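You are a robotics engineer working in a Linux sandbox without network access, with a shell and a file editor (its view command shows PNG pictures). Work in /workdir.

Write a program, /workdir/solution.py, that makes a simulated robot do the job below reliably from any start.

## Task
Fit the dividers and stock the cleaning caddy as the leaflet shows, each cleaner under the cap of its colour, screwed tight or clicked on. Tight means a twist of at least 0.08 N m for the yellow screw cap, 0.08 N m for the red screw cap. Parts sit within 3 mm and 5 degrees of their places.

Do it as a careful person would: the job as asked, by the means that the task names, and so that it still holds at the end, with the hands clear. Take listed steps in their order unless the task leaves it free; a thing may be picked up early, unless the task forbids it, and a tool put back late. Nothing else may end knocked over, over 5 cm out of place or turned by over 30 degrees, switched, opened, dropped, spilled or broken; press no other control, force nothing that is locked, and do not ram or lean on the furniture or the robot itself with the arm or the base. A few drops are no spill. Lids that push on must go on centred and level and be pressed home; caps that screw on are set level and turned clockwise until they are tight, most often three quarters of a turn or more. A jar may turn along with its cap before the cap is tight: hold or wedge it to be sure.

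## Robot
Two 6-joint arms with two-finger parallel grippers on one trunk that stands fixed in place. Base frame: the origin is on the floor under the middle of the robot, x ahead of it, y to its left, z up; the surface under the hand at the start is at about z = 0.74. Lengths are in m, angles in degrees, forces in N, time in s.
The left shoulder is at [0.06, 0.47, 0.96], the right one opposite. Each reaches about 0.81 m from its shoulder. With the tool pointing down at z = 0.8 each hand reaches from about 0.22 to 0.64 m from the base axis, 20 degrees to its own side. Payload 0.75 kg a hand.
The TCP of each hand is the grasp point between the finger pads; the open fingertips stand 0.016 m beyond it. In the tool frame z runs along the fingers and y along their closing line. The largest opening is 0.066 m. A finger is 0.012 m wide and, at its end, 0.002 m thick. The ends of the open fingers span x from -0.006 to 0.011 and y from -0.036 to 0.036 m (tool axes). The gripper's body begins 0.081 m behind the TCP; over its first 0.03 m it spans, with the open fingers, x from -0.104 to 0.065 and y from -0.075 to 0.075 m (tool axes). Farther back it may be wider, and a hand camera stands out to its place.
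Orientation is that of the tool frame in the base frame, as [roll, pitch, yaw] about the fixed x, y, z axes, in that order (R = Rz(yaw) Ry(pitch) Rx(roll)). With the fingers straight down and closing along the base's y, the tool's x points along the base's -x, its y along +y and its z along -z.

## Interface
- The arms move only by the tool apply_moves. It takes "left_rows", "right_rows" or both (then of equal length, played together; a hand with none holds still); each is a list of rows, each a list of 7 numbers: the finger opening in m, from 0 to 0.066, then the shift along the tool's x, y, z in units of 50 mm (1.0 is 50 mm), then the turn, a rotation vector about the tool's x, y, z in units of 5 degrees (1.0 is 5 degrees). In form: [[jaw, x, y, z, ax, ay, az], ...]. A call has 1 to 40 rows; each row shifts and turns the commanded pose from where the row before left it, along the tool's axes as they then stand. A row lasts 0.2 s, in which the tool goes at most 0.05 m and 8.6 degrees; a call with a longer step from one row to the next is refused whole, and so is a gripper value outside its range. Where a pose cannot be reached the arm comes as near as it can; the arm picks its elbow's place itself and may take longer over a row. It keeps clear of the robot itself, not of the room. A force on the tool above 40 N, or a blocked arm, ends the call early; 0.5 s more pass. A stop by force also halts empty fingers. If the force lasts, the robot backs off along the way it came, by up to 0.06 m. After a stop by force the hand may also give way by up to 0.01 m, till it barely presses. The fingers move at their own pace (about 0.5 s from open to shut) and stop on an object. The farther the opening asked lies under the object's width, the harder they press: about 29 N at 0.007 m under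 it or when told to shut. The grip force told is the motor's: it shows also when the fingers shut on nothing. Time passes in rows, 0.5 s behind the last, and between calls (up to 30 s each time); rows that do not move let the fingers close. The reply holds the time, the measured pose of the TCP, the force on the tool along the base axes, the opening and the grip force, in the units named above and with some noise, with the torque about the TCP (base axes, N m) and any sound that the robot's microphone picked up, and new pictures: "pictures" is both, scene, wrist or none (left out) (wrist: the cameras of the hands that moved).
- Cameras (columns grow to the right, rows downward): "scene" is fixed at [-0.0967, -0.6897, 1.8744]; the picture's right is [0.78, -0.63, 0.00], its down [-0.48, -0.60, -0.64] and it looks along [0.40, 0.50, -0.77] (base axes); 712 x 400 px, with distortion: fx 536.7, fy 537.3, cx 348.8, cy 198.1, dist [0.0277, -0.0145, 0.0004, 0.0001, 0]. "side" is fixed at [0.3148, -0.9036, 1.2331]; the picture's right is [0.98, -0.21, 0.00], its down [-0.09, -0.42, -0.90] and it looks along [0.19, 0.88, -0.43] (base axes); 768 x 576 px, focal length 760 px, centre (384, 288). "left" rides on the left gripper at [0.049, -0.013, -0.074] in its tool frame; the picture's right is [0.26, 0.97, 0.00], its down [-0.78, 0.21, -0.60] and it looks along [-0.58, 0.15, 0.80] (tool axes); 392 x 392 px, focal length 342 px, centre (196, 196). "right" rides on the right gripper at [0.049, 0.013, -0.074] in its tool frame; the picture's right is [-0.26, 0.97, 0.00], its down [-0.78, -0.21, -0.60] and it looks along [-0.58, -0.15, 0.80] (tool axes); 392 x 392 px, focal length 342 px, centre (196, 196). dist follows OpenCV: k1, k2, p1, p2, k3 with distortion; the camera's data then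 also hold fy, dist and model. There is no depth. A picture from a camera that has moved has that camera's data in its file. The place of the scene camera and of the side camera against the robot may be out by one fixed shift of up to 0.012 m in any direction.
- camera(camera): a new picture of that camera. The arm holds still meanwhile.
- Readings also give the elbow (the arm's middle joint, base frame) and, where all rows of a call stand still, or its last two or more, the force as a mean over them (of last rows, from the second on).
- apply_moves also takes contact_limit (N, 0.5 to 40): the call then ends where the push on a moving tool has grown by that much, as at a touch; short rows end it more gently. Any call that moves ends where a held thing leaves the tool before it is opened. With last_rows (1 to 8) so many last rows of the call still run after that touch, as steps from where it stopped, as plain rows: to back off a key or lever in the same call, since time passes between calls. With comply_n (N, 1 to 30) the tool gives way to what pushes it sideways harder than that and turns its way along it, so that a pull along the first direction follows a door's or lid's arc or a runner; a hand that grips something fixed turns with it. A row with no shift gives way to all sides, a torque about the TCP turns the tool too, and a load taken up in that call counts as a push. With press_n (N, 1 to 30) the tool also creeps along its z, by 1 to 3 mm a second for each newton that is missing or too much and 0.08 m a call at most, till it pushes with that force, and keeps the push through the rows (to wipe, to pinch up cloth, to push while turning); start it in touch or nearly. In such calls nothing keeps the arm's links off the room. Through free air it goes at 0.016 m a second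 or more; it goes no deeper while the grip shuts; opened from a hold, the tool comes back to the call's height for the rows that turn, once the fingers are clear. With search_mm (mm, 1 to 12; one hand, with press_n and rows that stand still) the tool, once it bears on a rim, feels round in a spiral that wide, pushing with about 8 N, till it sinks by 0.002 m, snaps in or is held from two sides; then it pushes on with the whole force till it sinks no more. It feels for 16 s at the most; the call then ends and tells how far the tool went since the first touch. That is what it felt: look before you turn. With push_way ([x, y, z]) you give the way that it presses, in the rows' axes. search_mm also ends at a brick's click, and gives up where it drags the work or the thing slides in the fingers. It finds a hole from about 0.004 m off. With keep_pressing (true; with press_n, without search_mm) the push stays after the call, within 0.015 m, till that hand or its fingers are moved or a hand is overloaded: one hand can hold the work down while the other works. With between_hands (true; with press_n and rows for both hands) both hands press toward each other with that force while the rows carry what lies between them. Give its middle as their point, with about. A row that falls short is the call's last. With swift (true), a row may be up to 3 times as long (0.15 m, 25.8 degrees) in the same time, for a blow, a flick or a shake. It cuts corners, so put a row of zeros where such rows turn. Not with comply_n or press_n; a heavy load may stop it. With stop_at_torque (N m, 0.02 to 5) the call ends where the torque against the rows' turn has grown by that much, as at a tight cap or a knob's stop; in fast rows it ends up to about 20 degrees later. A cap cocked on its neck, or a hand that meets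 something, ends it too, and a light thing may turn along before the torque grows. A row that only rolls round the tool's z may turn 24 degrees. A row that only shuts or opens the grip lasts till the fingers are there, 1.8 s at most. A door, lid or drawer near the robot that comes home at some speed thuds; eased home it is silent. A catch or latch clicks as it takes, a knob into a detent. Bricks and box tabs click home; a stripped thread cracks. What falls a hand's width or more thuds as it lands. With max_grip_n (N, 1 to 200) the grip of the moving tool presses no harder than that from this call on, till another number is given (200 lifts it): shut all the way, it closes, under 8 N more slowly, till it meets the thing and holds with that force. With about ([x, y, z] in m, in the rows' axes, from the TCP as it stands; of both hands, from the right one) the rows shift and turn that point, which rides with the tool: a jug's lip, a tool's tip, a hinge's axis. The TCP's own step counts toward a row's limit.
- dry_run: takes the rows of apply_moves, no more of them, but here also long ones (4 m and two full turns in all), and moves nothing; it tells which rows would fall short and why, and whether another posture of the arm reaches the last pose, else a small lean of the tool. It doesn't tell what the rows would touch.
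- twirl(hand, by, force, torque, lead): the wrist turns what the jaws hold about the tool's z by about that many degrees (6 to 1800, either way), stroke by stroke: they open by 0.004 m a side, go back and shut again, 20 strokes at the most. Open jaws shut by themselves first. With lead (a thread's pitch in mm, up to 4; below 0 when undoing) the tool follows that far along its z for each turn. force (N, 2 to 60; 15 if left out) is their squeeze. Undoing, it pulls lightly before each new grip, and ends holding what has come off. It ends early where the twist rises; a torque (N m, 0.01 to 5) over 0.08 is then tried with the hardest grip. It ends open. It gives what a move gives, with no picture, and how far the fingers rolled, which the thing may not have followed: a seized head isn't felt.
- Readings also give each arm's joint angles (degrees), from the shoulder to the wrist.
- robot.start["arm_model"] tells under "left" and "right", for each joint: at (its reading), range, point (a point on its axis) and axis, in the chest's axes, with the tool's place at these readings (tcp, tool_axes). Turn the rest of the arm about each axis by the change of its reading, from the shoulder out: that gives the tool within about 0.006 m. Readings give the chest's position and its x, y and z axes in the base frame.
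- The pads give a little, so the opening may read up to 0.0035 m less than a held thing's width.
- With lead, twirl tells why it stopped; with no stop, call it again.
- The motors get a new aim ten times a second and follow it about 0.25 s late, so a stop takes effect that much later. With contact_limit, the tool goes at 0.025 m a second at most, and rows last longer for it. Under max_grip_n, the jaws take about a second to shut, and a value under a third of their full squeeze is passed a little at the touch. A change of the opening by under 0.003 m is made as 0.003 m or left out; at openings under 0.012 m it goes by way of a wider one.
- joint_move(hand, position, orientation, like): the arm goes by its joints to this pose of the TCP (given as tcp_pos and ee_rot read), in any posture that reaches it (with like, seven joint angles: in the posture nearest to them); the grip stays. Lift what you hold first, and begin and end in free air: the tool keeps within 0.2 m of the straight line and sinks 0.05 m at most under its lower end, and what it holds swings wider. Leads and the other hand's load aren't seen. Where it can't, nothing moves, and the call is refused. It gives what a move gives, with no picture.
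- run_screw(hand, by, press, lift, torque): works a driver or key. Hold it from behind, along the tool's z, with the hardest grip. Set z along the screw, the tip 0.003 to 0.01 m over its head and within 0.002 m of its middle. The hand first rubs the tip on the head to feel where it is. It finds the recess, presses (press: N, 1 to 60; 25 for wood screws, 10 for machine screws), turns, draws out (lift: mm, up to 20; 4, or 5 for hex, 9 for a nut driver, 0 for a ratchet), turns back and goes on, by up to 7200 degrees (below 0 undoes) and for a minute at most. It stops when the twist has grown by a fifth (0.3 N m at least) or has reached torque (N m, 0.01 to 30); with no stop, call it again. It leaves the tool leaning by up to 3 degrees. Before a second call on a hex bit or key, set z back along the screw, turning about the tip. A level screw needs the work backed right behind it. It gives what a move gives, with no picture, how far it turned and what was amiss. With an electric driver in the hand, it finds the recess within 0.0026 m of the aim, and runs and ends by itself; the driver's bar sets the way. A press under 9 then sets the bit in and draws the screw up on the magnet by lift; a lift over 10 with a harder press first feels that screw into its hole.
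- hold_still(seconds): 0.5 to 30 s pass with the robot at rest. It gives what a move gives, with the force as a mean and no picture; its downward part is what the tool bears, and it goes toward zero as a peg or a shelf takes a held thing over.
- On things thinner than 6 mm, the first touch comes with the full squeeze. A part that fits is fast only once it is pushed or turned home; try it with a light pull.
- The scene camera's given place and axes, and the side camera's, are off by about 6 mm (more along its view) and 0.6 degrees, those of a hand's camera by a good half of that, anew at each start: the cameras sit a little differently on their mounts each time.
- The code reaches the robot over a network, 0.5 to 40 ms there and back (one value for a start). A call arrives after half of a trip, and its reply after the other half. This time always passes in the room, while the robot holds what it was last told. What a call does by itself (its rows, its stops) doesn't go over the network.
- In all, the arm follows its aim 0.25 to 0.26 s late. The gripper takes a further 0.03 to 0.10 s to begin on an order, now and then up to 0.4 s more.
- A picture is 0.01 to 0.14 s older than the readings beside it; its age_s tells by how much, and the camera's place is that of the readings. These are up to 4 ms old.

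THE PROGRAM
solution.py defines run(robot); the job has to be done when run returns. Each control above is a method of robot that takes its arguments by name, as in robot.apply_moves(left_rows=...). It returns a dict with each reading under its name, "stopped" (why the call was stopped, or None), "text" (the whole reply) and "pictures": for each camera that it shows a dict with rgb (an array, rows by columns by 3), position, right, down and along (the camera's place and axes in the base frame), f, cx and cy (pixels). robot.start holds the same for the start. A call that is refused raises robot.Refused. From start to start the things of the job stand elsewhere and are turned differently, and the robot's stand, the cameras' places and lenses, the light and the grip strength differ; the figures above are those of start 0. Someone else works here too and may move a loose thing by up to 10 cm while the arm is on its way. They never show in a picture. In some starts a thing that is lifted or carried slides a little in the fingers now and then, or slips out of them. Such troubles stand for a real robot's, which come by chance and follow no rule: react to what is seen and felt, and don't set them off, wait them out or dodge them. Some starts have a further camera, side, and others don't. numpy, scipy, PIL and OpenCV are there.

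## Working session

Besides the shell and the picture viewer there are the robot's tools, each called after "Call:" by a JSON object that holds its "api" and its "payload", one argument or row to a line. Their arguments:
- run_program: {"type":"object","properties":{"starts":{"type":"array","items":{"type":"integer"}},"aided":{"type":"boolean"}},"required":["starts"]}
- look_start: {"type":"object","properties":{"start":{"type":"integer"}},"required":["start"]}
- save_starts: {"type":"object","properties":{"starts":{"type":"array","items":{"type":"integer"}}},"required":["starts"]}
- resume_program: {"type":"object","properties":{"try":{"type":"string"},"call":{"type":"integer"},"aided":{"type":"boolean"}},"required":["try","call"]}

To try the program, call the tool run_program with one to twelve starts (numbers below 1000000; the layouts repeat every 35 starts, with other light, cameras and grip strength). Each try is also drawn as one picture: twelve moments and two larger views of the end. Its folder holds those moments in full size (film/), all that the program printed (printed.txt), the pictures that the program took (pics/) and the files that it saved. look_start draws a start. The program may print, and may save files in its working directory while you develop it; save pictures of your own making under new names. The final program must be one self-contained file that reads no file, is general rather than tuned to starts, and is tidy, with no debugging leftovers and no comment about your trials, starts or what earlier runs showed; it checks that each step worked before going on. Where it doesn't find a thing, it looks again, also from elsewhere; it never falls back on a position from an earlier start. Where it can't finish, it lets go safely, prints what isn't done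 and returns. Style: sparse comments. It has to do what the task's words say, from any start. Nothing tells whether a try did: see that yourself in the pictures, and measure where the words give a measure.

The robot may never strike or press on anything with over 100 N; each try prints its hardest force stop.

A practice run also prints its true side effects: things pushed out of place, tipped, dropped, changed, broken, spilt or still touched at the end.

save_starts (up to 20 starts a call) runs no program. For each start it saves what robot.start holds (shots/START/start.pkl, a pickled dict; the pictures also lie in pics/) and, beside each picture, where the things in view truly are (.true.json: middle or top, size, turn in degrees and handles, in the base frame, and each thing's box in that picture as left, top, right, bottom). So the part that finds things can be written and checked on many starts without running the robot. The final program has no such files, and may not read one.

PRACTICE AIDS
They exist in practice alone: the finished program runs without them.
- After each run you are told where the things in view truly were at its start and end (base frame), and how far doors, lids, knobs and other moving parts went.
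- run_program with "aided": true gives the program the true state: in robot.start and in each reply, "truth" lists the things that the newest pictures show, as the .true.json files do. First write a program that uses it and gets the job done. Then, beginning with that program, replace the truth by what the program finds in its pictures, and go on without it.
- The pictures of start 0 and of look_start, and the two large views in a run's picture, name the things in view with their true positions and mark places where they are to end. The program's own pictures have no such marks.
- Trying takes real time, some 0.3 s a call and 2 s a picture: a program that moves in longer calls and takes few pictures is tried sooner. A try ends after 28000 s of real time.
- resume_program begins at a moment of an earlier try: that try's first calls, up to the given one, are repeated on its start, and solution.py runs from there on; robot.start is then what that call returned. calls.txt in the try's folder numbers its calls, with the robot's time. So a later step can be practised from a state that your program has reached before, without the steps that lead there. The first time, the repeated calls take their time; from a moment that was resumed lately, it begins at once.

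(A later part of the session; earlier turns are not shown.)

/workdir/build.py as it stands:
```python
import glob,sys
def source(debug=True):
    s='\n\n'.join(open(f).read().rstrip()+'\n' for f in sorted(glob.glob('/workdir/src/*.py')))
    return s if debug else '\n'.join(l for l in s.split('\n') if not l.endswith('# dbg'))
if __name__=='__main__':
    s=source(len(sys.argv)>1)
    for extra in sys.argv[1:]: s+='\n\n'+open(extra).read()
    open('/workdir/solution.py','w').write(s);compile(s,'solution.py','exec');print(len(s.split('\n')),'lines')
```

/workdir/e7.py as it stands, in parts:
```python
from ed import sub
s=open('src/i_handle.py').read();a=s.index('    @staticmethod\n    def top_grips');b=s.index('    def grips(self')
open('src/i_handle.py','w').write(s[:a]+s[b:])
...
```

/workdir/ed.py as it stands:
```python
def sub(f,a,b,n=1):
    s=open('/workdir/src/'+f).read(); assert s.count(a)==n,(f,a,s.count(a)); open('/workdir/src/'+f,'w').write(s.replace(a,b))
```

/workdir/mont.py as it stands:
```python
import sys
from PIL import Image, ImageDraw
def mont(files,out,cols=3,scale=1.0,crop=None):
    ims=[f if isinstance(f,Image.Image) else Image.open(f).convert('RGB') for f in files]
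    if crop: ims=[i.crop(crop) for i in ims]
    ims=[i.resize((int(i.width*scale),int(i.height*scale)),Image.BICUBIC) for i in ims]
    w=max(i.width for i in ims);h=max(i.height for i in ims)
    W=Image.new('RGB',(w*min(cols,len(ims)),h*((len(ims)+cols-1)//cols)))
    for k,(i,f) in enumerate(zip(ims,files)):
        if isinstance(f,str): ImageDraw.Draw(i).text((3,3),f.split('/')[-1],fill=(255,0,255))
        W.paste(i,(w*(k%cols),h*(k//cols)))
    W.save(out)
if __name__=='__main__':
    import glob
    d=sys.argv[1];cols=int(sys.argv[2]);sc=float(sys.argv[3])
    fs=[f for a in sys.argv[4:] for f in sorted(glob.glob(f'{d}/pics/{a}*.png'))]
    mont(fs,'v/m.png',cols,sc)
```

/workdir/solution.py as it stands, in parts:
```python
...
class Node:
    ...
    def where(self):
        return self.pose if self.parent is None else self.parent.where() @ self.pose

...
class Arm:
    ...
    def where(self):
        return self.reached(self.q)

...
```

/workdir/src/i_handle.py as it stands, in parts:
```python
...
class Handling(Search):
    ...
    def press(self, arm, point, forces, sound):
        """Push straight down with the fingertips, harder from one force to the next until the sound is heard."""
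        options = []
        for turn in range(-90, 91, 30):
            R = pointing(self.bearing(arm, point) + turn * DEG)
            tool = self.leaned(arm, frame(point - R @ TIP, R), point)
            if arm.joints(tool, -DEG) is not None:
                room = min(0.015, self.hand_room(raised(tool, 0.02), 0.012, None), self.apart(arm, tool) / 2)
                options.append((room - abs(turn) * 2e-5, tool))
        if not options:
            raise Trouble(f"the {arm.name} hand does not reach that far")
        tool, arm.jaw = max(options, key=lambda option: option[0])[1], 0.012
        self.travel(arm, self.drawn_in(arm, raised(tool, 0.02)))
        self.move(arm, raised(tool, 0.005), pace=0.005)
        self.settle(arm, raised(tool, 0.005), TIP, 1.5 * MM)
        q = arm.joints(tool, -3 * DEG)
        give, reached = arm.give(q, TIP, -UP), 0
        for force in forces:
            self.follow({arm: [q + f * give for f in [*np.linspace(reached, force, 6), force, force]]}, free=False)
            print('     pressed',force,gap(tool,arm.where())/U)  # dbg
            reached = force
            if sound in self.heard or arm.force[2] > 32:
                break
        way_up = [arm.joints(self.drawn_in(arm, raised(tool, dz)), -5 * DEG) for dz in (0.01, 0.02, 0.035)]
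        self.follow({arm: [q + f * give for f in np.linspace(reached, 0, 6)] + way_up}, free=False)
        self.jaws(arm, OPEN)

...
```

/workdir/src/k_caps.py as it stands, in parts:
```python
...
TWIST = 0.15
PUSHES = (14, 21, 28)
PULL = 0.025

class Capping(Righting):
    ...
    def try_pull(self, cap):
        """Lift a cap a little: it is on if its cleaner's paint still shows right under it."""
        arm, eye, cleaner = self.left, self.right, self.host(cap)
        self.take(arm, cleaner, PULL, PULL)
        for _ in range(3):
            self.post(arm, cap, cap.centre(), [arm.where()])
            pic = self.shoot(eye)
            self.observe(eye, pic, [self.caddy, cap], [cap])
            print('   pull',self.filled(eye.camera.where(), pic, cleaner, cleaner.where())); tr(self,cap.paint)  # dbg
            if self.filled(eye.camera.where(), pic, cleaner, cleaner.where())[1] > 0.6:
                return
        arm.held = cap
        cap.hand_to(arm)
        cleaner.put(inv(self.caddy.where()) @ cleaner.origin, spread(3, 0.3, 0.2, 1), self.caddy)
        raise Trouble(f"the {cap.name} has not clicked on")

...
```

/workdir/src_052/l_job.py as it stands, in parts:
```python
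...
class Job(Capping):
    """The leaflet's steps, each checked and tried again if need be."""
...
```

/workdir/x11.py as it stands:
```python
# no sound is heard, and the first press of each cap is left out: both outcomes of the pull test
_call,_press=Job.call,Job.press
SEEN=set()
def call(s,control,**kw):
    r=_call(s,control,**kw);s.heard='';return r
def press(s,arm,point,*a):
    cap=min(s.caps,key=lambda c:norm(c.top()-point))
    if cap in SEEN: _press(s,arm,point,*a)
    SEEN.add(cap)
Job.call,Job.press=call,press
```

```bash
cd /workdir && for d in runs/054_*; do echo $d; grep -E '^   pull' $d/full.txt | sed 's/np.float64//g' | tr -d '(),' | awk '{printf "%.2f/%.2f ", $2,$3} END{print ""}'; grep -B1 -E '^ +pressed|^trouble: stopped' $d/full.txt | grep -oE 'F\[[^]]*\]|pressed [0-9]+|stopped on' | tr -d 'F[],' | awk '$1=="pressed"{printf "%s:%s ", $2, f; next} $1=="stopped"{printf "STOP "; next} {f=$3} END{print ""}'; done
```

```text
runs/054_start4070
0.57/0.12 0.39/0.05 0.64/0.20 0.35/1.00 0.66/0.03 0.67/0.08 0.66/0.13 0.63/1.00 0.22/0.21 0.46/0.09 0.55/0.08 0.20/0.85 0.40/0.13 0.36/0.10 0.25/0.25 0.27/0.92 
14:19.6 21:30.8 STOP 14:21.9 21:27.2 28:37.0 14:19.7 21:23.3 28:35.4 14:21.4 21:23.6 28:32.1 14:19.9 21:23.8 28:37.1 
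runs/054_start4071
0.57/0.12 0.33/0.07 0.60/0.22 0.24/0.97 0.71/0.02 0.65/0.21 0.68/0.15 0.64/1.00 0.26/0.22 0.46/0.12 0.59/0.04 0.10/0.78 0.41/0.06 0.42/0.13 0.58/0.06 0.07/0.69 
14:20.5 21:29.8 STOP 14:24.1 21:32.6 14:21.3 21:27.9 28:32.5 14:19.3 21:24.9 STOP 14:20.1 21:33.2 14:21.7 21:28.5 STOP 14:20.3 21:30.8 28:37.8 
runs/054_start4072
0.58/0.08 0.40/0.11 0.65/0.09 0.33/1.00 0.65/0.08 0.72/0.03 0.67/0.07 0.67/0.89 0.55/0.07 0.25/0.28 0.40/0.26 0.44/0.91 0.54/0.10 0.10/0.18 0.43/0.48 0.40/0.95 
14:19.2 21:29.6 28:34.4 14:23.2 21:28.7 28:38.7 14:21.9 21:25.4 28:38.6 14:19.8 21:27.9 28:35.6 
```

```bash
cd /workdir && python3 - <<'E'
from ed import sub
sub('k_caps.py','PUSHES = (14, 21, 28)\n','PUSHES = (14, 19, 22, 25)\n')
sub('k_caps.py','cleaner.where())[1] > 0.6:','cleaner.where())[1] > 0.7:')
sub('i_handle.py','arm.force[2] > 32','arm.force[2] > 31')
E
python3 build.py && python3 lint.py; cp solution.py final_055.py; cp -r src src_055
```

```text
2595 lines
undefined refusal 1086
undefined trouble 2533
```

Call:
{"api": "run_program", "payload": {
  "starts": [6013,6014,6015,6016,6017,6018,6019,6020,6021,6022,6023,6024]
}}

```text
start 6013: the program ran to its end; ended at 1005 s after 692 calls; force stops 0; side effects: none; picture: runs/055_start6013/film.png
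truly, at the start (base frame, m): cleaning caddy middle [0.555, -0.136, 0.771], turned 171.0 degrees; long divider middle [0.668, 0.17, 0.772], turned -90.0 degrees; short divider middle [0.628, 0.17, 0.772], turned -90.0 degrees; short divider middle [0.588, 0.17, 0.772], turned -90.0 degrees; yellow bottle middle [0.492, -0.455, 0.8], turned -90.0 degrees; blue can middle [0.492, -0.295, 0.807], turned -90.0 degrees; orange can middle [0.588, -0.375, 0.807], turned -90.0 degrees; green shaker middle [0.588, -0.455, 0.792], turned -90.0 degrees; purple shaker middle [0.588, -0.295, 0.792], turned -90.0 degrees; red bottle middle [0.492, -0.375, 0.8], turned -90.0 degrees; yellow screw cap middle [0.446, 0.161, 0.753], turned -63.0 degrees; blue spray cap middle [0.526, 0.092, 0.76], turned -90.0 degrees; orange spray cap middle [0.433, 0.337, 0.756], turned -58.0 degrees; green shaker lid middle [0.526, 0.17, 0.751], turned -90.0 degrees; purple shaker lid middle [0.448, 0.092, 0.751], turned -90.0 degrees; red screw cap middle [0.526, 0.248, 0.753], turned -90.0 degrees
truly, at the end (base frame, m): cleaning caddy middle [0.306, 0.029, 0.771], turned -91.0 degrees; long divider middle [0.307, 0.029, 0.772], turned -91.0 degrees; short divider middle [0.305, -0.005, 0.772], turned 179.0 degrees; short divider middle [0.307, 0.063, 0.772], turned -1.0 degrees; yellow bottle middle [0.341, 0.098, 0.8], turned -93.0 degrees; blue can middle [0.34, 0.028, 0.807], turned -90.0 degrees; orange can middle [0.338, -0.039, 0.807], turned -91.0 degrees; green shaker middle [0.273, 0.1, 0.792], turned -85.0 degrees; purple shaker middle [0.271, 0.031, 0.792], turned -93.0 degrees; red bottle middle [0.272, -0.038, 0.8], turned -91.0 degrees; yellow screw cap middle [0.341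, 0.098, 0.852], turned -66.0 degrees; blue spray cap middle [0.34, 0.028, 0.86], turned -89.0 degrees; orange spray cap middle [0.338, -0.039, 0.86], turned -90.0 degrees; green shaker lid middle [0.273, 0.1, 0.838], turned -90.0 degrees; purple shaker lid middle [0.271, 0.031, 0.838], turned -93.0 degrees; red screw cap middle [0.272, -0.038, 0.852], turned 1.0 degrees
trouble: the caddy is not where it was
the caddy is stocked

start 6014: the program ran to its end; ended at 984 s after 630 calls; force stops 0; side effects: none; picture: runs/055_start6014/film.png
truly, at the start (base frame, m): cleaning caddy middle [0.448, -0.096, 0.771], turned -148.0 degrees; long divider middle [0.668, 0.17, 0.772], turned -90.0 degrees; short divider middle [0.628, 0.17, 0.772], turned -90.0 degrees; short divider middle [0.588, 0.17, 0.772], turned -90.0 degrees; yellow bottle middle [0.492, -0.455, 0.8], turned -90.0 degrees; blue can middle [0.492, -0.295, 0.807], turned -90.0 degrees; orange can middle [0.588, -0.375, 0.807], turned -90.0 degrees; green shaker middle [0.588, -0.455, 0.792], turned -90.0 degrees; purple shaker middle [0.588, -0.295, 0.792], turned -90.0 degrees; red bottle middle [0.492, -0.375, 0.8], turned -90.0 degrees; yellow screw cap middle [0.448, 0.17, 0.753], turned -90.0 degrees; blue spray cap middle [0.526, 0.092, 0.76], turned -90.0 degrees; orange spray cap middle [0.448, 0.248, 0.76], turned -90.0 degrees; green shaker lid middle [0.526, 0.17, 0.751], turned -90.0 degrees; purple shaker lid middle [0.448, 0.092, 0.751], turned -90.0 degrees; red screw cap middle [0.526, 0.248, 0.753], turned -90.0 degrees
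truly, at the end (base frame, m): cleaning caddy middle [0.302, 0.032, 0.771], turned -90.0 degrees; long divider middle [0.303, 0.033, 0.772], turned -90.0 degrees; short divider middle [0.302, -0.002, 0.772], turned -180.0 degrees; short divider middle [0.302, 0.067, 0.772], turned -180.0 degrees; yellow bottle middle [0.335, 0.1, 0.8], turned -90.0 degrees; blue can middle [0.336, 0.032, 0.807], turned -90.0 degrees; orange can middle [0.337, -0.036, 0.807], turned -90.0 degrees; green shaker middle [0.268, 0.102, 0.792], turned -91.0 degrees; purple shaker middle [0.267, 0.033, 0.792], turned -90.0 degrees; red bottle middle [0.268, -0.036, 0.8], turned -90.0 degrees; yellow screw cap middle [0.335, 0.1, 0.852], turned -71.0 degrees; blue spray cap middle [0.336, 0.032, 0.86], turned -88.0 degrees; orange spray cap middle [0.337, -0.036, 0.86], turned -89.0 degrees; green shaker lid middle [0.268, 0.102, 0.838], turned -91.0 degrees; purple shaker lid middle [0.267, 0.033, 0.838], turned -90.0 degrees; red screw cap middle [0.268, -0.036, 0.852], turned -10.0 degrees
the caddy is stocked

start 6015: the program ran to its end; ended at 1225 s after 853 calls; force stops 0; side effects: none; picture: runs/055_start6015/film.png
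truly, at the start (base frame, m): cleaning caddy middle [0.52, -0.1, 0.771], turned -90.0 degrees; long divider middle [0.668, 0.17, 0.772], turned -90.0 degrees; short divider middle [0.628, 0.17, 0.772], turned -90.0 degrees; short divider middle [0.588, 0.17, 0.772], turned -90.0 degrees; yellow bottle middle [0.492, -0.455, 0.8], turned -90.0 degrees; blue can middle [0.492, -0.295, 0.807], turned -90.0 degrees; orange can middle [0.588, -0.375, 0.807], turned -90.0 degrees; green shaker middle [0.588, -0.455, 0.792], turned -90.0 degrees; purple shaker middle [0.588, -0.295, 0.792], turned -90.0 degrees; red bottle middle [0.492, -0.375, 0.8], turned -90.0 degrees; yellow screw cap middle [0.448, 0.329, 0.749], turned 51.0 degrees; blue spray cap middle [0.526, 0.092, 0.76], turned -90.0 degrees; orange spray cap middle [0.448, 0.248, 0.76], turned -90.0 degrees; green shaker lid middle [0.526, 0.17, 0.751], turned -90.0 degrees; purple shaker lid middle [0.448, 0.092, 0.751], turned -90.0 degrees; red screw cap middle [0.526, 0.248, 0.753], turned -90.0 degrees
truly, at the end (base frame, m): cleaning caddy middle [0.302, 0.039, 0.771], turned -89.0 degrees; long divider middle [0.302, 0.039, 0.772], turned -89.0 degrees; short divider middle [0.302, 0.005, 0.772], turned -179.0 degrees; short divider middle [0.301, 0.073, 0.772], turned -180.0 degrees; yellow bottle middle [0.335, 0.108, 0.8], turned -90.0 degrees; blue can middle [0.337, 0.04, 0.807], turned -92.0 degrees; orange can middle [0.335, -0.029, 0.807], turned -92.0 degrees; green shaker middle [0.266, 0.108, 0.792], turned -88.0 degrees; purple shaker middle [0.267, 0.04, 0.792], turned -93.0 degrees; red bottle middle [0.267, -0.03, 0.8], turned -90.0 degrees; yellow screw cap middle [0.335, 0.108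, 0.852], turned 79.0 degrees; blue spray cap middle [0.337, 0.04, 0.86], turned -92.0 degrees; orange spray cap middle [0.335, -0.029, 0.86], turned -107.0 degrees; green shaker lid middle [0.266, 0.108, 0.838], turned -90.0 degrees; purple shaker lid middle [0.267, 0.04, 0.838], turned -78.0 degrees; red screw cap middle [0.267, -0.03, 0.852], turned -12.0 degrees
trouble: the long divider does not go down
trouble: the long divider does not go down
trouble: the long divider does not go down
trouble: the short divider 2 does not go down
trouble: the red cap does not sit level on the red bottle
the caddy is stocked

start 6016: the program ran to its end; ended at 1032 s after 695 calls; force stops 0; side effects: none; picture: runs/055_start6016/film.png
truly, at the start (base frame, m): cleaning caddy middle [0.448, -0.124, 0.771], turned -172.0 degrees; long divider middle [0.668, 0.17, 0.772], turned -90.0 degrees; short divider middle [0.628, 0.17, 0.772], turned -90.0 degrees; short divider middle [0.588, 0.17, 0.772], turned -90.0 degrees; yellow bottle middle [0.482, -0.45, 0.8], turned -89.0 degrees; blue can middle [0.481, -0.29, 0.807], turned -89.0 degrees; orange can middle [0.577, -0.369, 0.807], turned -89.0 degrees; green shaker middle [0.578, -0.449, 0.792], turned -89.0 degrees; purple shaker middle [0.577, -0.289, 0.792], turned -89.0 degrees; red bottle middle [0.481, -0.37, 0.8], turned -89.0 degrees; yellow screw cap middle [0.429, 0.341, 0.749], turned -66.0 degrees; blue spray cap middle [0.526, 0.092, 0.76], turned -90.0 degrees; orange spray cap middle [0.452, 0.193, 0.76], turned 179.0 degrees; green shaker lid middle [0.526, 0.17, 0.751], turned -90.0 degrees; purple shaker lid middle [0.448, 0.092, 0.751], turned -90.0 degrees; red screw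 cap middle [0.526, 0.248, 0.753], turned -90.0 degrees
truly, at the end (base frame, m): cleaning caddy middle [0.295, 0.045, 0.771], turned 91.0 degrees; long divider middle [0.295, 0.045, 0.772], turned -89.0 degrees; short divider middle [0.295, 0.011, 0.772], turned -179.0 degrees; short divider middle [0.294, 0.079, 0.772], turned -179.0 degrees; yellow bottle middle [0.327, 0.113, 0.8], turned -89.0 degrees; blue can middle [0.328, 0.045, 0.807], turned -89.0 degrees; orange can middle [0.331, -0.023, 0.807], turned -90.0 degrees; green shaker middle [0.259, 0.114, 0.792], turned -89.0 degrees; purple shaker middle [0.26, 0.045, 0.792], turned -90.0 degrees; red bottle middle [0.263, -0.025, 0.8], turned -89.0 degrees; yellow screw cap middle [0.327, 0.113, 0.852], turned -71.0 degrees; blue spray cap middle [0.328, 0.045, 0.86], turned -89.0 degrees; orange spray cap middle [0.331, -0.023, 0.86], turned 178.0 degrees; green shaker lid middle [0.259, 0.114, 0.838], turned -89.0 degrees; purple shaker lid middle [0.26, 0.045, 0.838], turned -88.0 degrees; red screw cap middle [0.263, -0.025, 0.852], turned -11.0 degrees
trouble: the caddy is not where it was
trouble: the short divider 2 does not go down
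trouble: the short divider 2 does not go down
the caddy is stocked

start 6017: the program ran to its end; ended at 1049 s after 705 calls; force stops 0; side effects: none; picture: runs/055_start6017/film.png
truly, at the start (base frame, m): cleaning caddy middle [0.46, -0.081, 0.771], turned -18.0 degrees; long divider middle [0.668, 0.17, 0.772], turned -90.0 degrees; short divider middle [0.628, 0.17, 0.772], turned -90.0 degrees; short divider middle [0.588, 0.17, 0.772], turned -90.0 degrees; yellow bottle middle [0.492, -0.455, 0.8], turned -90.0 degrees; blue can middle [0.492, -0.295, 0.807], turned -90.0 degrees; orange can middle [0.588, -0.375, 0.807], turned -90.0 degrees; green shaker middle [0.588, -0.455, 0.792], turned -90.0 degrees; purple shaker middle [0.588, -0.295, 0.792], turned -90.0 degrees; red bottle middle [0.492, -0.375, 0.8], turned -90.0 degrees; yellow screw cap middle [0.448, 0.17, 0.753], turned -90.0 degrees; blue spray cap middle [0.526, 0.092, 0.76], turned -90.0 degrees; orange spray cap middle [0.427, 0.34, 0.756], turned 116.0 degrees; green shaker lid middle [0.526, 0.17, 0.751], turned -90.0 degrees; purple shaker lid middle [0.448, 0.092, 0.751], turned -90.0 degrees; red screw cap middle [0.526, 0.248, 0.753], turned -90.0 degrees
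truly, at the end (base frame, m): cleaning caddy middle [0.294, 0.038, 0.771], turned -90.0 degrees; long divider middle [0.295, 0.038, 0.772], turned -90.0 degrees; short divider middle [0.294, 0.004, 0.772], turned -180.0 degrees; short divider middle [0.294, 0.072, 0.772], turned -180.0 degrees; yellow bottle middle [0.329, 0.107, 0.8], turned -91.0 degrees; blue can middle [0.328, 0.037, 0.807], turned -91.0 degrees; orange can middle [0.328, -0.03, 0.807], turned -89.0 degrees; green shaker middle [0.26, 0.107, 0.792], turned -92.0 degrees; purple shaker middle [0.26, 0.036, 0.792], turned -92.0 degrees; red bottle middle [0.26, -0.032, 0.8], turned 0.0 degrees; yellow screw cap middle [0.329, 0.107, 0.852], turned -83.0 degrees; blue spray cap middle [0.328, 0.037, 0.86], turned -90.0 degrees; orange spray cap middle [0.328, -0.03, 0.86], turned 87.0 degrees; green shaker lid middle [0.26, 0.107, 0.838], turned -91.0 degrees; purple shaker lid middle [0.26, 0.036, 0.838], turned -90.0 degrees; red screw cap middle [0.26, -0.032, 0.852], turned 5.0 degrees
the caddy is stocked

start 6018: the program ran to its end; ended at 533 s after 432 calls; force stops 0; side effects: none; picture: runs/055_start6018/film.png
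truly, at the start (base frame, m): cleaning caddy middle [0.491, -0.093, 0.771], turned 155.0 degrees; long divider middle [0.668, 0.17, 0.772], turned -90.0 degrees; short divider middle [0.628, 0.17, 0.772], turned -90.0 degrees; short divider middle [0.588, 0.17, 0.772], turned -90.0 degrees; yellow bottle middle [0.492, -0.455, 0.8], turned -90.0 degrees; blue can middle [0.492, -0.295, 0.807], turned -90.0 degrees; orange can middle [0.588, -0.375, 0.807], turned -90.0 degrees; green shaker middle [0.588, -0.455, 0.792], turned -90.0 degrees; purple shaker middle [0.588, -0.295, 0.792], turned -90.0 degrees; red bottle middle [0.492, -0.375, 0.8], turned -90.0 degrees; yellow screw cap middle [0.448, 0.17, 0.753], turned -90.0 degrees; blue spray cap middle [0.526, 0.092, 0.76], turned -90.0 degrees; orange spray cap middle [0.448, 0.248, 0.76], turned -90.0 degrees; green shaker lid middle [0.526, 0.17, 0.751], turned -90.0 degrees; purple shaker lid middle [0.448, 0.092, 0.751], turned -90.0 degrees; red screw cap middle [0.526, 0.248, 0.753], turned -90.0 degrees
truly, at the end (base frame, m): cleaning caddy middle [0.295, 0.034, 0.771], turned -89.0 degrees; long divider middle [0.295, 0.034, 0.772], turned -89.0 degrees; short divider middle [0.295, -0.001, 0.772], turned -179.0 degrees; short divider middle [0.294, 0.068, 0.772], turned -179.0 degrees; yellow bottle middle [0.327, 0.103, 0.8], turned -90.0 degrees; blue can middle [0.33, 0.039, 0.807], turned -90.0 degrees; orange can middle [0.331, -0.031, 0.807], turned -88.0 degrees; green shaker middle [0.26, 0.101, 0.792], turned -89.0 degrees; purple shaker middle [0.26, 0.032, 0.792], turned -90.0 degrees; red bottle middle [0.492, -0.375, 0.8], turned -90.0 degrees; yellow screw cap middle [0.448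, 0.17, 0.753], turned -90.0 degrees; blue spray cap middle [0.524, 0.093, 0.76], turned -90.0 degrees; orange spray cap middle [0.449, 0.248, 0.76], turned -90.0 degrees; green shaker lid middle [0.523, 0.171, 0.751], turned -89.0 degrees; purple shaker lid middle [0.448, 0.092, 0.751], turned -89.0 degrees; red screw cap middle [0.522, 0.249, 0.753], turned -90.0 degrees
trouble: the long divider does not go down
trouble: the yellow bottle has slipped
the yellow bottle slipped out
trouble: no grip on the red bottle is in reach
trouble: no grip on the red bottle is in reach
trouble: no grip on the red bottle is in reach
trouble: no grip on the red bottle is in reach
trouble: no grip on the red bottle is in reach
trouble: no grip on the red bottle is in reach
trouble: no grip on the red bottle is in reach
trouble: no grip on the red bottle is in reach
trouble: no grip on the red bottle is in reach
not done: stock the red bottle; close the yellow bottle; close the blue can; close the orange can; close the green shaker; close the purple shaker; close the red bottle; check the stocked caddy

start 6019: the program ran to its end; ended at 1210 s after 839 calls; force stops 0; side effects: none; picture: runs/055_start6019/film.png
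truly, at the start (base frame, m): cleaning caddy middle [0.485, -0.114, 0.771], turned -169.0 degrees; long divider middle [0.668, 0.17, 0.772], turned -90.0 degrees; short divider middle [0.628, 0.17, 0.772], turned -90.0 degrees; short divider middle [0.588, 0.17, 0.772], turned -90.0 degrees; yellow bottle middle [0.492, -0.455, 0.8], turned -90.0 degrees; blue can middle [0.492, -0.295, 0.807], turned -90.0 degrees; orange can middle [0.588, -0.375, 0.807], turned -90.0 degrees; green shaker middle [0.588, -0.455, 0.792], turned -90.0 degrees; purple shaker middle [0.588, -0.295, 0.792], turned -90.0 degrees; red bottle middle [0.492, -0.375, 0.8], turned -90.0 degrees; yellow screw cap middle [0.448, 0.17, 0.753], turned -90.0 degrees; blue spray cap middle [0.526, 0.092, 0.76], turned -90.0 degrees; orange spray cap middle [0.447, 0.338, 0.756], turned 36.0 degrees; green shaker lid middle [0.526, 0.17, 0.751], turned -90.0 degrees; purple shaker lid middle [0.448, 0.092, 0.751], turned -90.0 degrees; red screw cap middle [0.526, 0.248, 0.753], turned -90.0 degrees
truly, at the end (base frame, m): cleaning caddy middle [0.297, 0.029, 0.771], turned 88.0 degrees; long divider middle [0.297, 0.029, 0.772], turned -92.0 degrees; short divider middle [0.296, -0.005, 0.772], turned 178.0 degrees; short divider middle [0.298, 0.063, 0.772], turned -2.0 degrees; yellow bottle middle [0.333, 0.098, 0.8], turned -91.0 degrees; blue can middle [0.332, 0.028, 0.807], turned -89.0 degrees; orange can middle [0.33, -0.04, 0.807], turned -91.0 degrees; green shaker middle [0.264, 0.099, 0.792], turned -93.0 degrees; purple shaker middle [0.262, 0.031, 0.792], turned -90.0 degrees; red bottle middle [0.262, -0.039, 0.8], turned -91.0 degrees; yellow screw cap middle [0.333,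 0.098, 0.852], turned -79.0 degrees; blue spray cap middle [0.332, 0.028, 0.86], turned -90.0 degrees; orange spray cap middle [0.33, -0.04, 0.86], turned 5.0 degrees; green shaker lid middle [0.264, 0.099, 0.838], turned -90.0 degrees; purple shaker lid middle [0.262, 0.031, 0.838], turned -90.0 degrees; red screw cap middle [0.262, -0.039, 0.852], turned 5.0 degrees
trouble: the caddy is not where it was
trouble: the long divider does not go down
trouble: the yellow cap does not come over its place
the caddy is stocked

start 6020: the program ran to its end; ended at 530 s after 431 calls; force stops 0; side effects: none; picture: runs/055_start6020/film.png
truly, at the start (base frame, m): cleaning caddy middle [0.539, -0.099, 0.771], turned 0.0 degrees; long divider middle [0.668, 0.17, 0.772], turned -90.0 degrees; short divider middle [0.628, 0.17, 0.772], turned -90.0 degrees; short divider middle [0.588, 0.17, 0.772], turned -90.0 degrees; yellow bottle middle [0.492, -0.455, 0.8], turned -90.0 degrees; blue can middle [0.492, -0.295, 0.807], turned -90.0 degrees; orange can middle [0.588, -0.375, 0.807], turned -90.0 degrees; green shaker middle [0.588, -0.455, 0.792], turned -90.0 degrees; purple shaker middle [0.588, -0.295, 0.792], turned -90.0 degrees; red bottle middle [0.492, -0.375, 0.8], turned -90.0 degrees; yellow screw cap middle [0.448, 0.17, 0.753], turned -90.0 degrees; blue spray cap middle [0.526, 0.092, 0.76], turned -90.0 degrees; orange spray cap middle [0.435, 0.338, 0.756], turned -67.0 degrees; green shaker lid middle [0.526, 0.17, 0.751], turned -90.0 degrees; purple shaker lid middle [0.448, 0.092, 0.751], turned -90.0 degrees; red screw cap middle [0.526, 0.248, 0.753], turned -90.0 degrees
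truly, at the end (base frame, m): cleaning caddy middle [0.299, 0.031, 0.771], turned -90.0 degrees; long divider middle [0.299, 0.031, 0.772], turned -90.0 degrees; short divider middle [0.3, -0.004, 0.772], turned -180.0 degrees; short divider middle [0.299, 0.065, 0.772], turned -180.0 degrees; yellow bottle middle [0.333, 0.098, 0.8], turned -89.0 degrees; blue can middle [0.337, 0.035, 0.807], turned -90.0 degrees; orange can middle [0.335, -0.035, 0.807], turned -90.0 degrees; green shaker middle [0.265, 0.102, 0.792], turned -88.0 degrees; purple shaker middle [0.265, 0.03, 0.792], turned -91.0 degrees; red bottle middle [0.492, -0.375, 0.8], turned -90.0 degrees; yellow screw cap middle [0.445, 0.17, 0.753], turned -90.0 degrees; blue spray cap middle [0.52, 0.092, 0.76], turned -90.0 degrees; orange spray cap middle [0.435, 0.338, 0.756], turned -67.0 degrees; green shaker lid middle [0.521, 0.171, 0.751], turned -90.0 degrees; purple shaker lid middle [0.445, 0.092, 0.751], turned -90.0 degrees; red screw cap middle [0.52, 0.248, 0.753], turned -90.0 degrees
trouble: the long divider does not go down
trouble: no grip on the red bottle is in reach
trouble: no grip on the red bottle is in reach
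trouble: no grip on the red bottle is in reach
trouble: no grip on the red bottle is in reach
trouble: no grip on the red bottle is in reach
trouble: no grip on the red bottle is in reach
trouble: no grip on the red bottle is in reach
trouble: no grip on the red bottle is in reach
trouble: no grip on the red bottle is in reach
not done: stock the red bottle; close the yellow bottle; close the blue can; close the orange can; close the green shaker; close the purple shaker; close the red bottle; check the stocked caddy

start 6021: the program ran to its end; ended at 1076 s after 712 calls; force stops 0; side effects: none; picture: runs/055_start6021/film.png
truly, at the start (base frame, m): cleaning caddy middle [0.561, -0.128, 0.771], turned 16.0 degrees; long divider middle [0.668, 0.17, 0.772], turned -90.0 degrees; short divider middle [0.628, 0.17, 0.772], turned -90.0 degrees; short divider middle [0.588, 0.17, 0.772], turned -90.0 degrees; yellow bottle middle [0.492, -0.455, 0.8], turned -90.0 degrees; blue can middle [0.492, -0.295, 0.807], turned -90.0 degrees; orange can middle [0.588, -0.375, 0.807], turned -90.0 degrees; green shaker middle [0.588, -0.455, 0.792], turned -90.0 degrees; purple shaker middle [0.588, -0.295, 0.792], turned -90.0 degrees; red bottle middle [0.492, -0.375, 0.8], turned -90.0 degrees; yellow screw cap middle [0.448, 0.17, 0.753], turned -90.0 degrees; blue spray cap middle [0.526, 0.092, 0.76], turned -90.0 degrees; orange spray cap middle [0.448, 0.248, 0.76], turned -90.0 degrees; green shaker lid middle [0.526, 0.17, 0.751], turned -90.0 degrees; purple shaker lid middle [0.448, 0.092, 0.751], turned -90.0 degrees; red screw cap middle [0.526, 0.248, 0.753], turned -90.0 degrees
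truly, at the end (base frame, m): cleaning caddy middle [0.298, 0.036, 0.771], turned -91.0 degrees; long divider middle [0.298, 0.036, 0.772], turned -91.0 degrees; short divider middle [0.297, 0.002, 0.772], turned 179.0 degrees; short divider middle [0.298, 0.07, 0.772], turned 179.0 degrees; yellow bottle middle [0.333, 0.104, 0.8], turned -91.0 degrees; blue can middle [0.331, 0.036, 0.807], turned -90.0 degrees; orange can middle [0.331, -0.033, 0.807], turned -90.0 degrees; green shaker middle [0.265, 0.106, 0.792], turned -91.0 degrees; purple shaker middle [0.265, 0.037, 0.792], turned -91.0 degrees; red bottle middle [0.264, -0.033, 0.8], turned -92.0 degrees; yellow screw cap middle [0.333, 0.104, 0.852], turned -65.0 degrees; blue spray cap middle [0.331, 0.036, 0.86], turned -90.0 degrees; orange spray cap middle [0.331, -0.033, 0.86], turned -90.0 degrees; green shaker lid middle [0.265, 0.106, 0.838], turned -89.0 degrees; purple shaker lid middle [0.265, 0.037, 0.838], turned -95.0 degrees; red screw cap middle [0.264, -0.033, 0.852], turned -9.0 degrees
trouble: the long divider does not go down
trouble: the short divider 1 is not down in its place
trouble: the fingers missed the purple cap
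the caddy is stocked

start 6022: the program ran to its end; ended at 1052 s after 702 calls; force stops 0; side effects: none; picture: runs/055_start6022/film.png
truly, at the start (base frame, m): cleaning caddy middle [0.52, -0.1, 0.771], turned -90.0 degrees; long divider middle [0.668, 0.17, 0.772], turned -90.0 degrees; short divider middle [0.628, 0.17, 0.772], turned -90.0 degrees; short divider middle [0.588, 0.17, 0.772], turned -90.0 degrees; yellow bottle middle [0.488, -0.46, 0.8], turned -87.0 degrees; blue can middle [0.479, -0.3, 0.807], turned -87.0 degrees; orange can middle [0.58, -0.374, 0.807], turned -87.0 degrees; green shaker middle [0.584, -0.454, 0.792], turned -87.0 degrees; purple shaker middle [0.575, -0.294, 0.792], turned -87.0 degrees; red bottle middle [0.484, -0.38, 0.8], turned -87.0 degrees; yellow screw cap middle [0.432, 0.337, 0.749], turned -36.0 degrees; blue spray cap middle [0.526, 0.092, 0.76], turned -90.0 degrees; orange spray cap middle [0.438, 0.249, 0.76], turned 91.0 degrees; green shaker lid middle [0.526, 0.17, 0.751], turned -90.0 degrees; purple shaker lid middle [0.448, 0.092, 0.751], turned -90.0 degrees; red screw cap middle [0.526, 0.248, 0.753], turned -90.0 degrees
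truly, at the end (base frame, m): cleaning caddy middle [0.301, 0.044, 0.771], turned -90.0 degrees; long divider middle [0.301, 0.045, 0.772], turned -90.0 degrees; short divider middle [0.301, 0.01, 0.772], turned 180.0 degrees; short divider middle [0.301, 0.079, 0.772], turned 180.0 degrees; yellow bottle middle [0.334, 0.113, 0.8], turned -90.0 degrees; blue can middle [0.336, 0.045, 0.807], turned -87.0 degrees; orange can middle [0.335, -0.024, 0.807], turned -87.0 degrees; green shaker middle [0.268, 0.114, 0.792], turned -86.0 degrees; purple shaker middle [0.267, 0.046, 0.792], turned -89.0 degrees; red bottle middle [0.266, -0.024, 0.8], turned -91.0 degrees; yellow screw cap middle [0.334, 0.113, 0.852], turned -33.0 degrees; blue spray cap middle [0.336, 0.045, 0.86], turned -90.0 degrees; orange spray cap middle [0.335, -0.024, 0.86], turned 89.0 degrees; green shaker lid middle [0.268, 0.114, 0.838], turned -86.0 degrees; purple shaker lid middle [0.267, 0.046, 0.838], turned -91.0 degrees; red screw cap middle [0.266, -0.024, 0.852], turned 2.0 degrees
trouble: the long divider does not go down
trouble: the long divider does not go down
the caddy is stocked

start 6023: the program ran to its end; ended at 1020 s after 661 calls; force stops 0; side effects: none; picture: runs/055_start6023/film.png
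truly, at the start (base frame, m): cleaning caddy middle [0.547, -0.112, 0.771], turned -15.0 degrees; long divider middle [0.668, 0.17, 0.772], turned -90.0 degrees; short divider middle [0.628, 0.17, 0.772], turned -90.0 degrees; short divider middle [0.588, 0.17, 0.772], turned -90.0 degrees; yellow bottle middle [0.492, -0.455, 0.8], turned -90.0 degrees; blue can middle [0.492, -0.295, 0.807], turned -90.0 degrees; orange can middle [0.588, -0.375, 0.807], turned -90.0 degrees; green shaker middle [0.588, -0.455, 0.792], turned -90.0 degrees; purple shaker middle [0.588, -0.295, 0.792], turned -90.0 degrees; red bottle middle [0.492, -0.375, 0.8], turned -90.0 degrees; yellow screw cap middle [0.448, 0.17, 0.753], turned -90.0 degrees; blue spray cap middle [0.526, 0.092, 0.76], turned -90.0 degrees; orange spray cap middle [0.448, 0.248, 0.76], turned -90.0 degrees; green shaker lid middle [0.526, 0.17, 0.751], turned -90.0 degrees; purple shaker lid middle [0.448, 0.092, 0.751], turned -90.0 degrees; red screw cap middle [0.526, 0.248, 0.753], turned -90.0 degrees
truly, at the end (base frame, m): cleaning caddy middle [0.291, 0.03, 0.771], turned -93.0 degrees; long divider middle [0.291, 0.03, 0.772], turned -93.0 degrees; short divider middle [0.289, -0.004, 0.772], turned 177.0 degrees; short divider middle [0.292, 0.064, 0.772], turned 177.0 degrees; yellow bottle middle [0.327, 0.098, 0.8], turned -93.0 degrees; blue can middle [0.323, 0.028, 0.807], turned -91.0 degrees; orange can middle [0.321, -0.04, 0.807], turned -90.0 degrees; green shaker middle [0.26, 0.1, 0.792], turned -91.0 degrees; purple shaker middle [0.258, 0.032, 0.792], turned -92.0 degrees; red bottle middle [0.253, -0.036, 0.8], turned -93.0 degrees; yellow screw cap middle [0.327, 0.098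, 0.852], turned -101.0 degrees; blue spray cap middle [0.323, 0.028, 0.86], turned -88.0 degrees; orange spray cap middle [0.321, -0.04, 0.86], turned -89.0 degrees; green shaker lid middle [0.26, 0.1, 0.838], turned -88.0 degrees; purple shaker lid middle [0.258, 0.032, 0.838], turned -89.0 degrees; red screw cap middle [0.253, -0.036, 0.852], turned 6.0 degrees
trouble: the caddy is not seen where it should be
the caddy is stocked

start 6024: the program ran to its end; ended at 1414 s after 993 calls; force stops 0; side effects: none; picture: runs/055_start6024/film.png
truly, at the start (base frame, m): cleaning caddy middle [0.52, -0.06, 0.771], turned 173.0 degrees; long divider middle [0.668, 0.17, 0.772], turned -90.0 degrees; short divider middle [0.628, 0.17, 0.772], turned -90.0 degrees; short divider middle [0.588, 0.17, 0.772], turned -90.0 degrees; yellow bottle middle [0.492, -0.455, 0.8], turned -90.0 degrees; blue can middle [0.492, -0.295, 0.807], turned -90.0 degrees; orange can middle [0.588, -0.375, 0.807], turned -90.0 degrees; green shaker middle [0.588, -0.455, 0.792], turned -90.0 degrees; purple shaker middle [0.588, -0.295, 0.792], turned -90.0 degrees; red bottle middle [0.492, -0.375, 0.8], turned -90.0 degrees; yellow screw cap middle [0.464, 0.342, 0.749], turned -139.0 degrees; blue spray cap middle [0.526, 0.092, 0.76], turned -90.0 degrees; orange spray cap middle [0.448, 0.248, 0.76], turned -90.0 degrees; green shaker lid middle [0.526, 0.17, 0.751], turned -90.0 degrees; purple shaker lid middle [0.448, 0.092, 0.751], turned -90.0 degrees; red screw cap middle [0.526, 0.248, 0.753], turned -90.0 degrees
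truly, at the end (base frame, m): cleaning caddy middle [0.303, 0.02, 0.771], turned -92.0 degrees; long divider middle [0.303, 0.021, 0.772], turned -92.0 degrees; short divider middle [0.302, -0.014, 0.772], turned 178.0 degrees; short divider middle [0.304, 0.055, 0.772], turned 178.0 degrees; yellow bottle middle [0.337, 0.088, 0.8], turned -92.0 degrees; blue can middle [0.338, 0.018, 0.807], turned -91.0 degrees; orange can middle [0.334, -0.049, 0.807], turned -92.0 degrees; green shaker middle [0.269, 0.091, 0.792], turned -91.0 degrees; purple shaker middle [0.268, 0.021, 0.792], turned -92.0 degrees; red bottle middle [0.267, -0.048, 0.8], turned -92.0 degrees; yellow screw cap middle [0.337, 0.088, 0.852], turned -123.0 degrees; blue spray cap middle [0.338, 0.018, 0.86], turned -92.0 degrees; orange spray cap middle [0.334, -0.049, 0.86], turned -104.0 degrees; green shaker lid middle [0.269, 0.091, 0.838], turned -90.0 degrees; purple shaker lid middle [0.268, 0.021, 0.838], turned -90.0 degrees; red screw cap middle [0.267, -0.048, 0.852], turned 4.0 degrees
trouble: the long divider does not go down
trouble: the short divider 2 is not down in its place
trouble: the fingers have lost the yellow cap
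trouble: the red bottle is not where it was
the caddy is stocked
```

```bash
cd /workdir; awk '{printf "%s:%s ", $1, substr($4,1,2)} NR%20==0{print ""}' runs/055_start6020/calls.txt | sed -n '15,18p'; ls runs/055_start6020/pics/*.png | sed 's/.*\///;s/.png//' | awk -F_ '$1+0>=290 && $1+0<=350' | tr '\n' ' '; echo; ls runs/055_start6020/pics/*.png | sed 's/.*\///;s/.png//' | awk -F_ '$1+0<=90' | tr '\n' ' '; cat runs/055_start6020/pics/002_left.json
```

```text
281:ca 282:ca 283:ap 284:ap 285:ca 286:ca 287:ap 288:ap 289:ca 290:ca 291:ap 292:ap 293:ca 294:ca 295:ap 296:ap 297:ap 298:ap 299:ca 300:ca 
301:ap 302:ca 303:ap 304:ap 305:ap 306:ap 307:ap 308:ap 309:ap 310:ca 311:ca 312:ap 313:ap 314:ca 315:ca 316:ap 317:ap 318:ca 319:ca 320:ap 
321:ap 322:ap 323:ap 324:ca 325:ca 326:ap 327:ap 328:jo 329:ap 330:ap 331:ap 332:jo 333:ap 334:ap 335:ca 336:ap 337:ca 338:ap 339:ap 340:jo 
341:ap 342:ap 343:ap 344:jo 345:ap 346:ap 347:ca 348:ap 349:ca 350:ap 351:ap 352:jo 353:ap 354:ap 355:ap 356:jo 357:ap 358:ap 359:ca 360:ap 
292_left 293_right 295_right 304_left 305_right 308_left 309_right 311_left 312_right 315_left 316_right 319_left 320_right 323_left 324_right 327_left 328_right 334_left 335_right 337_right 346_left 347_right 350_left 
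000_left 000_right 000_scene 000_side 002_left 003_right 005_left 006_right 009_left 010_right 012_left 013_right 017_right 026_left 029_left 034_left 035_right 039_right 048_left 050_left 056_left 057_right 060_left 072_left 073_right 075_left 076_right 079_left 080_right 089_right {"position": [0.364, 0.1858, 1.1033], "right": [0.3536, 0.9346, 0.0372], "down": [0.8134, -0.3269, 0.4811], "along": [0.4618, -0.1399, -0.8758], "f": 341.6, "cx": 196.0, "cy": 196.0, "age_s": 0.05}
```

```bash
cd /workdir && ls runs/055_start6020/pics/*.png | sed 's/.*\///;s/.png//' | awk -F_ '$1+0>=350' | tr '\n' ' '; python3 - <<'E'
import glob
from mont import mont
fs=[]
for s in (6020,6018):
    f=sorted(glob.glob(f'runs/055_start{s}/pics/*.png'))
    fs+=[x for x in f if x.split('/')[-1][:3] in('003','006')]+f[-2:]
mont(fs,'v/m.png',4,0.9)
E
```

```text
350_left 351_right 354_left 355_right 360_left 361_right 372_right 374_right 384_right 386_right 397_right 399_right 410_right 412_right 422_right 424_right 435_right 437_right 447_right 449_right 460_right 462_right 
```

View /workdir/v/m.png

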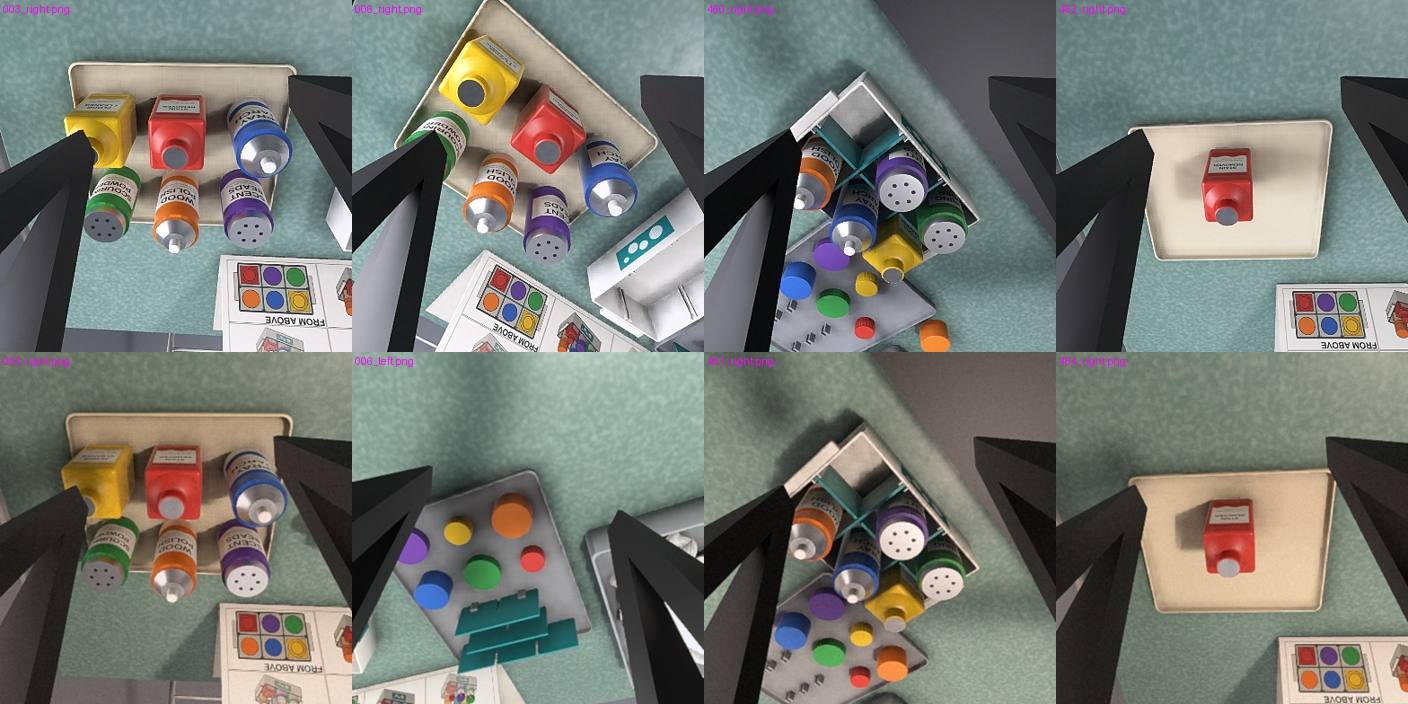

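```bash
cd /workdir && cat > x12.py <<'E'
# stop before the caps
_steps=Job.steps
def steps(s):
    for st in _steps(s):
        if st[1] in s.caps: return
        yield st
Job.steps=steps
ATTEMPTS=5
E
python3 build.py devrun.py x12.py x9.py
```

```text
2728 lines
```

Call:
{"api": "run_program", "payload": {
  "starts": [6018,6020],
  "aided": true
}}

```text
start 6018: the program ran to its end; ended at 536 s after 423 calls; force stops 0; side effects: none; picture: runs/056_start6018/film.png
truly, at the start (base frame, m): cleaning caddy middle [0.491, -0.093, 0.771], turned 155.0 degrees; long divider middle [0.668, 0.17, 0.772], turned -90.0 degrees; short divider middle [0.628, 0.17, 0.772], turned -90.0 degrees; short divider middle [0.588, 0.17, 0.772], turned -90.0 degrees; yellow bottle middle [0.492, -0.455, 0.8], turned -90.0 degrees; blue can middle [0.492, -0.295, 0.807], turned -90.0 degrees; orange can middle [0.588, -0.375, 0.807], turned -90.0 degrees; green shaker middle [0.588, -0.455, 0.792], turned -90.0 degrees; purple shaker middle [0.588, -0.295, 0.792], turned -90.0 degrees; red bottle middle [0.492, -0.375, 0.8], turned -90.0 degrees; yellow screw cap middle [0.448, 0.17, 0.753], turned -90.0 degrees; blue spray cap middle [0.526, 0.092, 0.76], turned -90.0 degrees; orange spray cap middle [0.448, 0.248, 0.76], turned -90.0 degrees; green shaker lid middle [0.526, 0.17, 0.751], turned -90.0 degrees; purple shaker lid middle [0.448, 0.092, 0.751], turned -90.0 degrees; red screw cap middle [0.526, 0.248, 0.753], turned -90.0 degrees
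truly, at the end (base frame, m): cleaning caddy middle [0.295, 0.046, 0.771], turned -90.0 degrees; long divider middle [0.294, 0.046, 0.772], turned -90.0 degrees; short divider middle [0.295, 0.011, 0.772], turned 180.0 degrees; short divider middle [0.294, 0.081, 0.772], turned -180.0 degrees; yellow bottle middle [0.328, 0.115, 0.8], turned -89.0 degrees; blue can middle [0.33, 0.05, 0.807], turned -90.0 degrees; orange can middle [0.333, -0.02, 0.807], turned -86.0 degrees; green shaker middle [0.26, 0.112, 0.792], turned -90.0 degrees; purple shaker middle [0.262, 0.046, 0.792], turned -89.0 degrees; red bottle middle [0.261, -0.023, 0.8], turned -92.0 degrees; yellow screw cap middle [0.448, 0.17, 0.753], turned -90.0 degrees; blue spray cap middle [0.516, 0.091, 0.76], turned -90.0 degrees; orange spray cap middle [0.45, 0.248, 0.76], turned -90.0 degrees; green shaker lid middle [0.522, 0.169, 0.751], turned -90.0 degrees; purple shaker lid middle [0.448, 0.092, 0.751], turned -90.0 degrees; red screw cap middle [0.522, 0.248, 0.753], turned -90.0 degrees
{'the short divider 1 does not come over its place': 1, 'the short divider 1 is not down in its place': 1, 'stopped on the way: stopped in row 3 (right hand): the held t': 2}

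start 6020: the program ran to its end; ended at 488 s after 403 calls; force stops 0; side effects: none; picture: runs/056_start6020/film.png
truly, at the start (base frame, m): cleaning caddy middle [0.539, -0.099, 0.771], turned 0.0 degrees; long divider middle [0.668, 0.17, 0.772], turned -90.0 degrees; short divider middle [0.628, 0.17, 0.772], turned -90.0 degrees; short divider middle [0.588, 0.17, 0.772], turned -90.0 degrees; yellow bottle middle [0.492, -0.455, 0.8], turned -90.0 degrees; blue can middle [0.492, -0.295, 0.807], turned -90.0 degrees; orange can middle [0.588, -0.375, 0.807], turned -90.0 degrees; green shaker middle [0.588, -0.455, 0.792], turned -90.0 degrees; purple shaker middle [0.588, -0.295, 0.792], turned -90.0 degrees; red bottle middle [0.492, -0.375, 0.8], turned -90.0 degrees; yellow screw cap middle [0.448, 0.17, 0.753], turned -90.0 degrees; blue spray cap middle [0.526, 0.092, 0.76], turned -90.0 degrees; orange spray cap middle [0.435, 0.338, 0.756], turned -67.0 degrees; green shaker lid middle [0.526, 0.17, 0.751], turned -90.0 degrees; purple shaker lid middle [0.448, 0.092, 0.751], turned -90.0 degrees; red screw cap middle [0.526, 0.248, 0.753], turned -90.0 degrees
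truly, at the end (base frame, m): cleaning caddy middle [0.298, 0.037, 0.771], turned -89.0 degrees; long divider middle [0.297, 0.037, 0.772], turned -89.0 degrees; short divider middle [0.298, 0.003, 0.772], turned -179.0 degrees; short divider middle [0.297, 0.072, 0.772], turned -179.0 degrees; yellow bottle middle [0.331, 0.106, 0.8], turned -89.0 degrees; blue can middle [0.334, 0.039, 0.807], turned -89.0 degrees; orange can middle [0.331, -0.031, 0.807], turned -88.0 degrees; green shaker middle [0.263, 0.105, 0.792], turned -92.0 degrees; purple shaker middle [0.263, 0.035, 0.792], turned -89.0 degrees; red bottle middle [0.492, -0.375, 0.8], turned -90.0 degrees; yellow screw cap middle [0.442, 0.169, 0.753], turned -89.0 degrees; blue spray cap middle [0.519, 0.093, 0.76], turned -89.0 degrees; orange spray cap middle [0.435, 0.338, 0.756], turned -67.0 degrees; green shaker lid middle [0.519, 0.171, 0.751], turned -89.0 degrees; purple shaker lid middle [0.444, 0.091, 0.751], turned -89.0 degrees; red screw cap middle [0.517, 0.249, 0.753], turned -89.0 degrees
=== stock red bottle False call 387
UNDONE ['stock the red bottle']
{'the long divider does not go down': 1, 'no grip on the red bottle is in reach': 5}
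```

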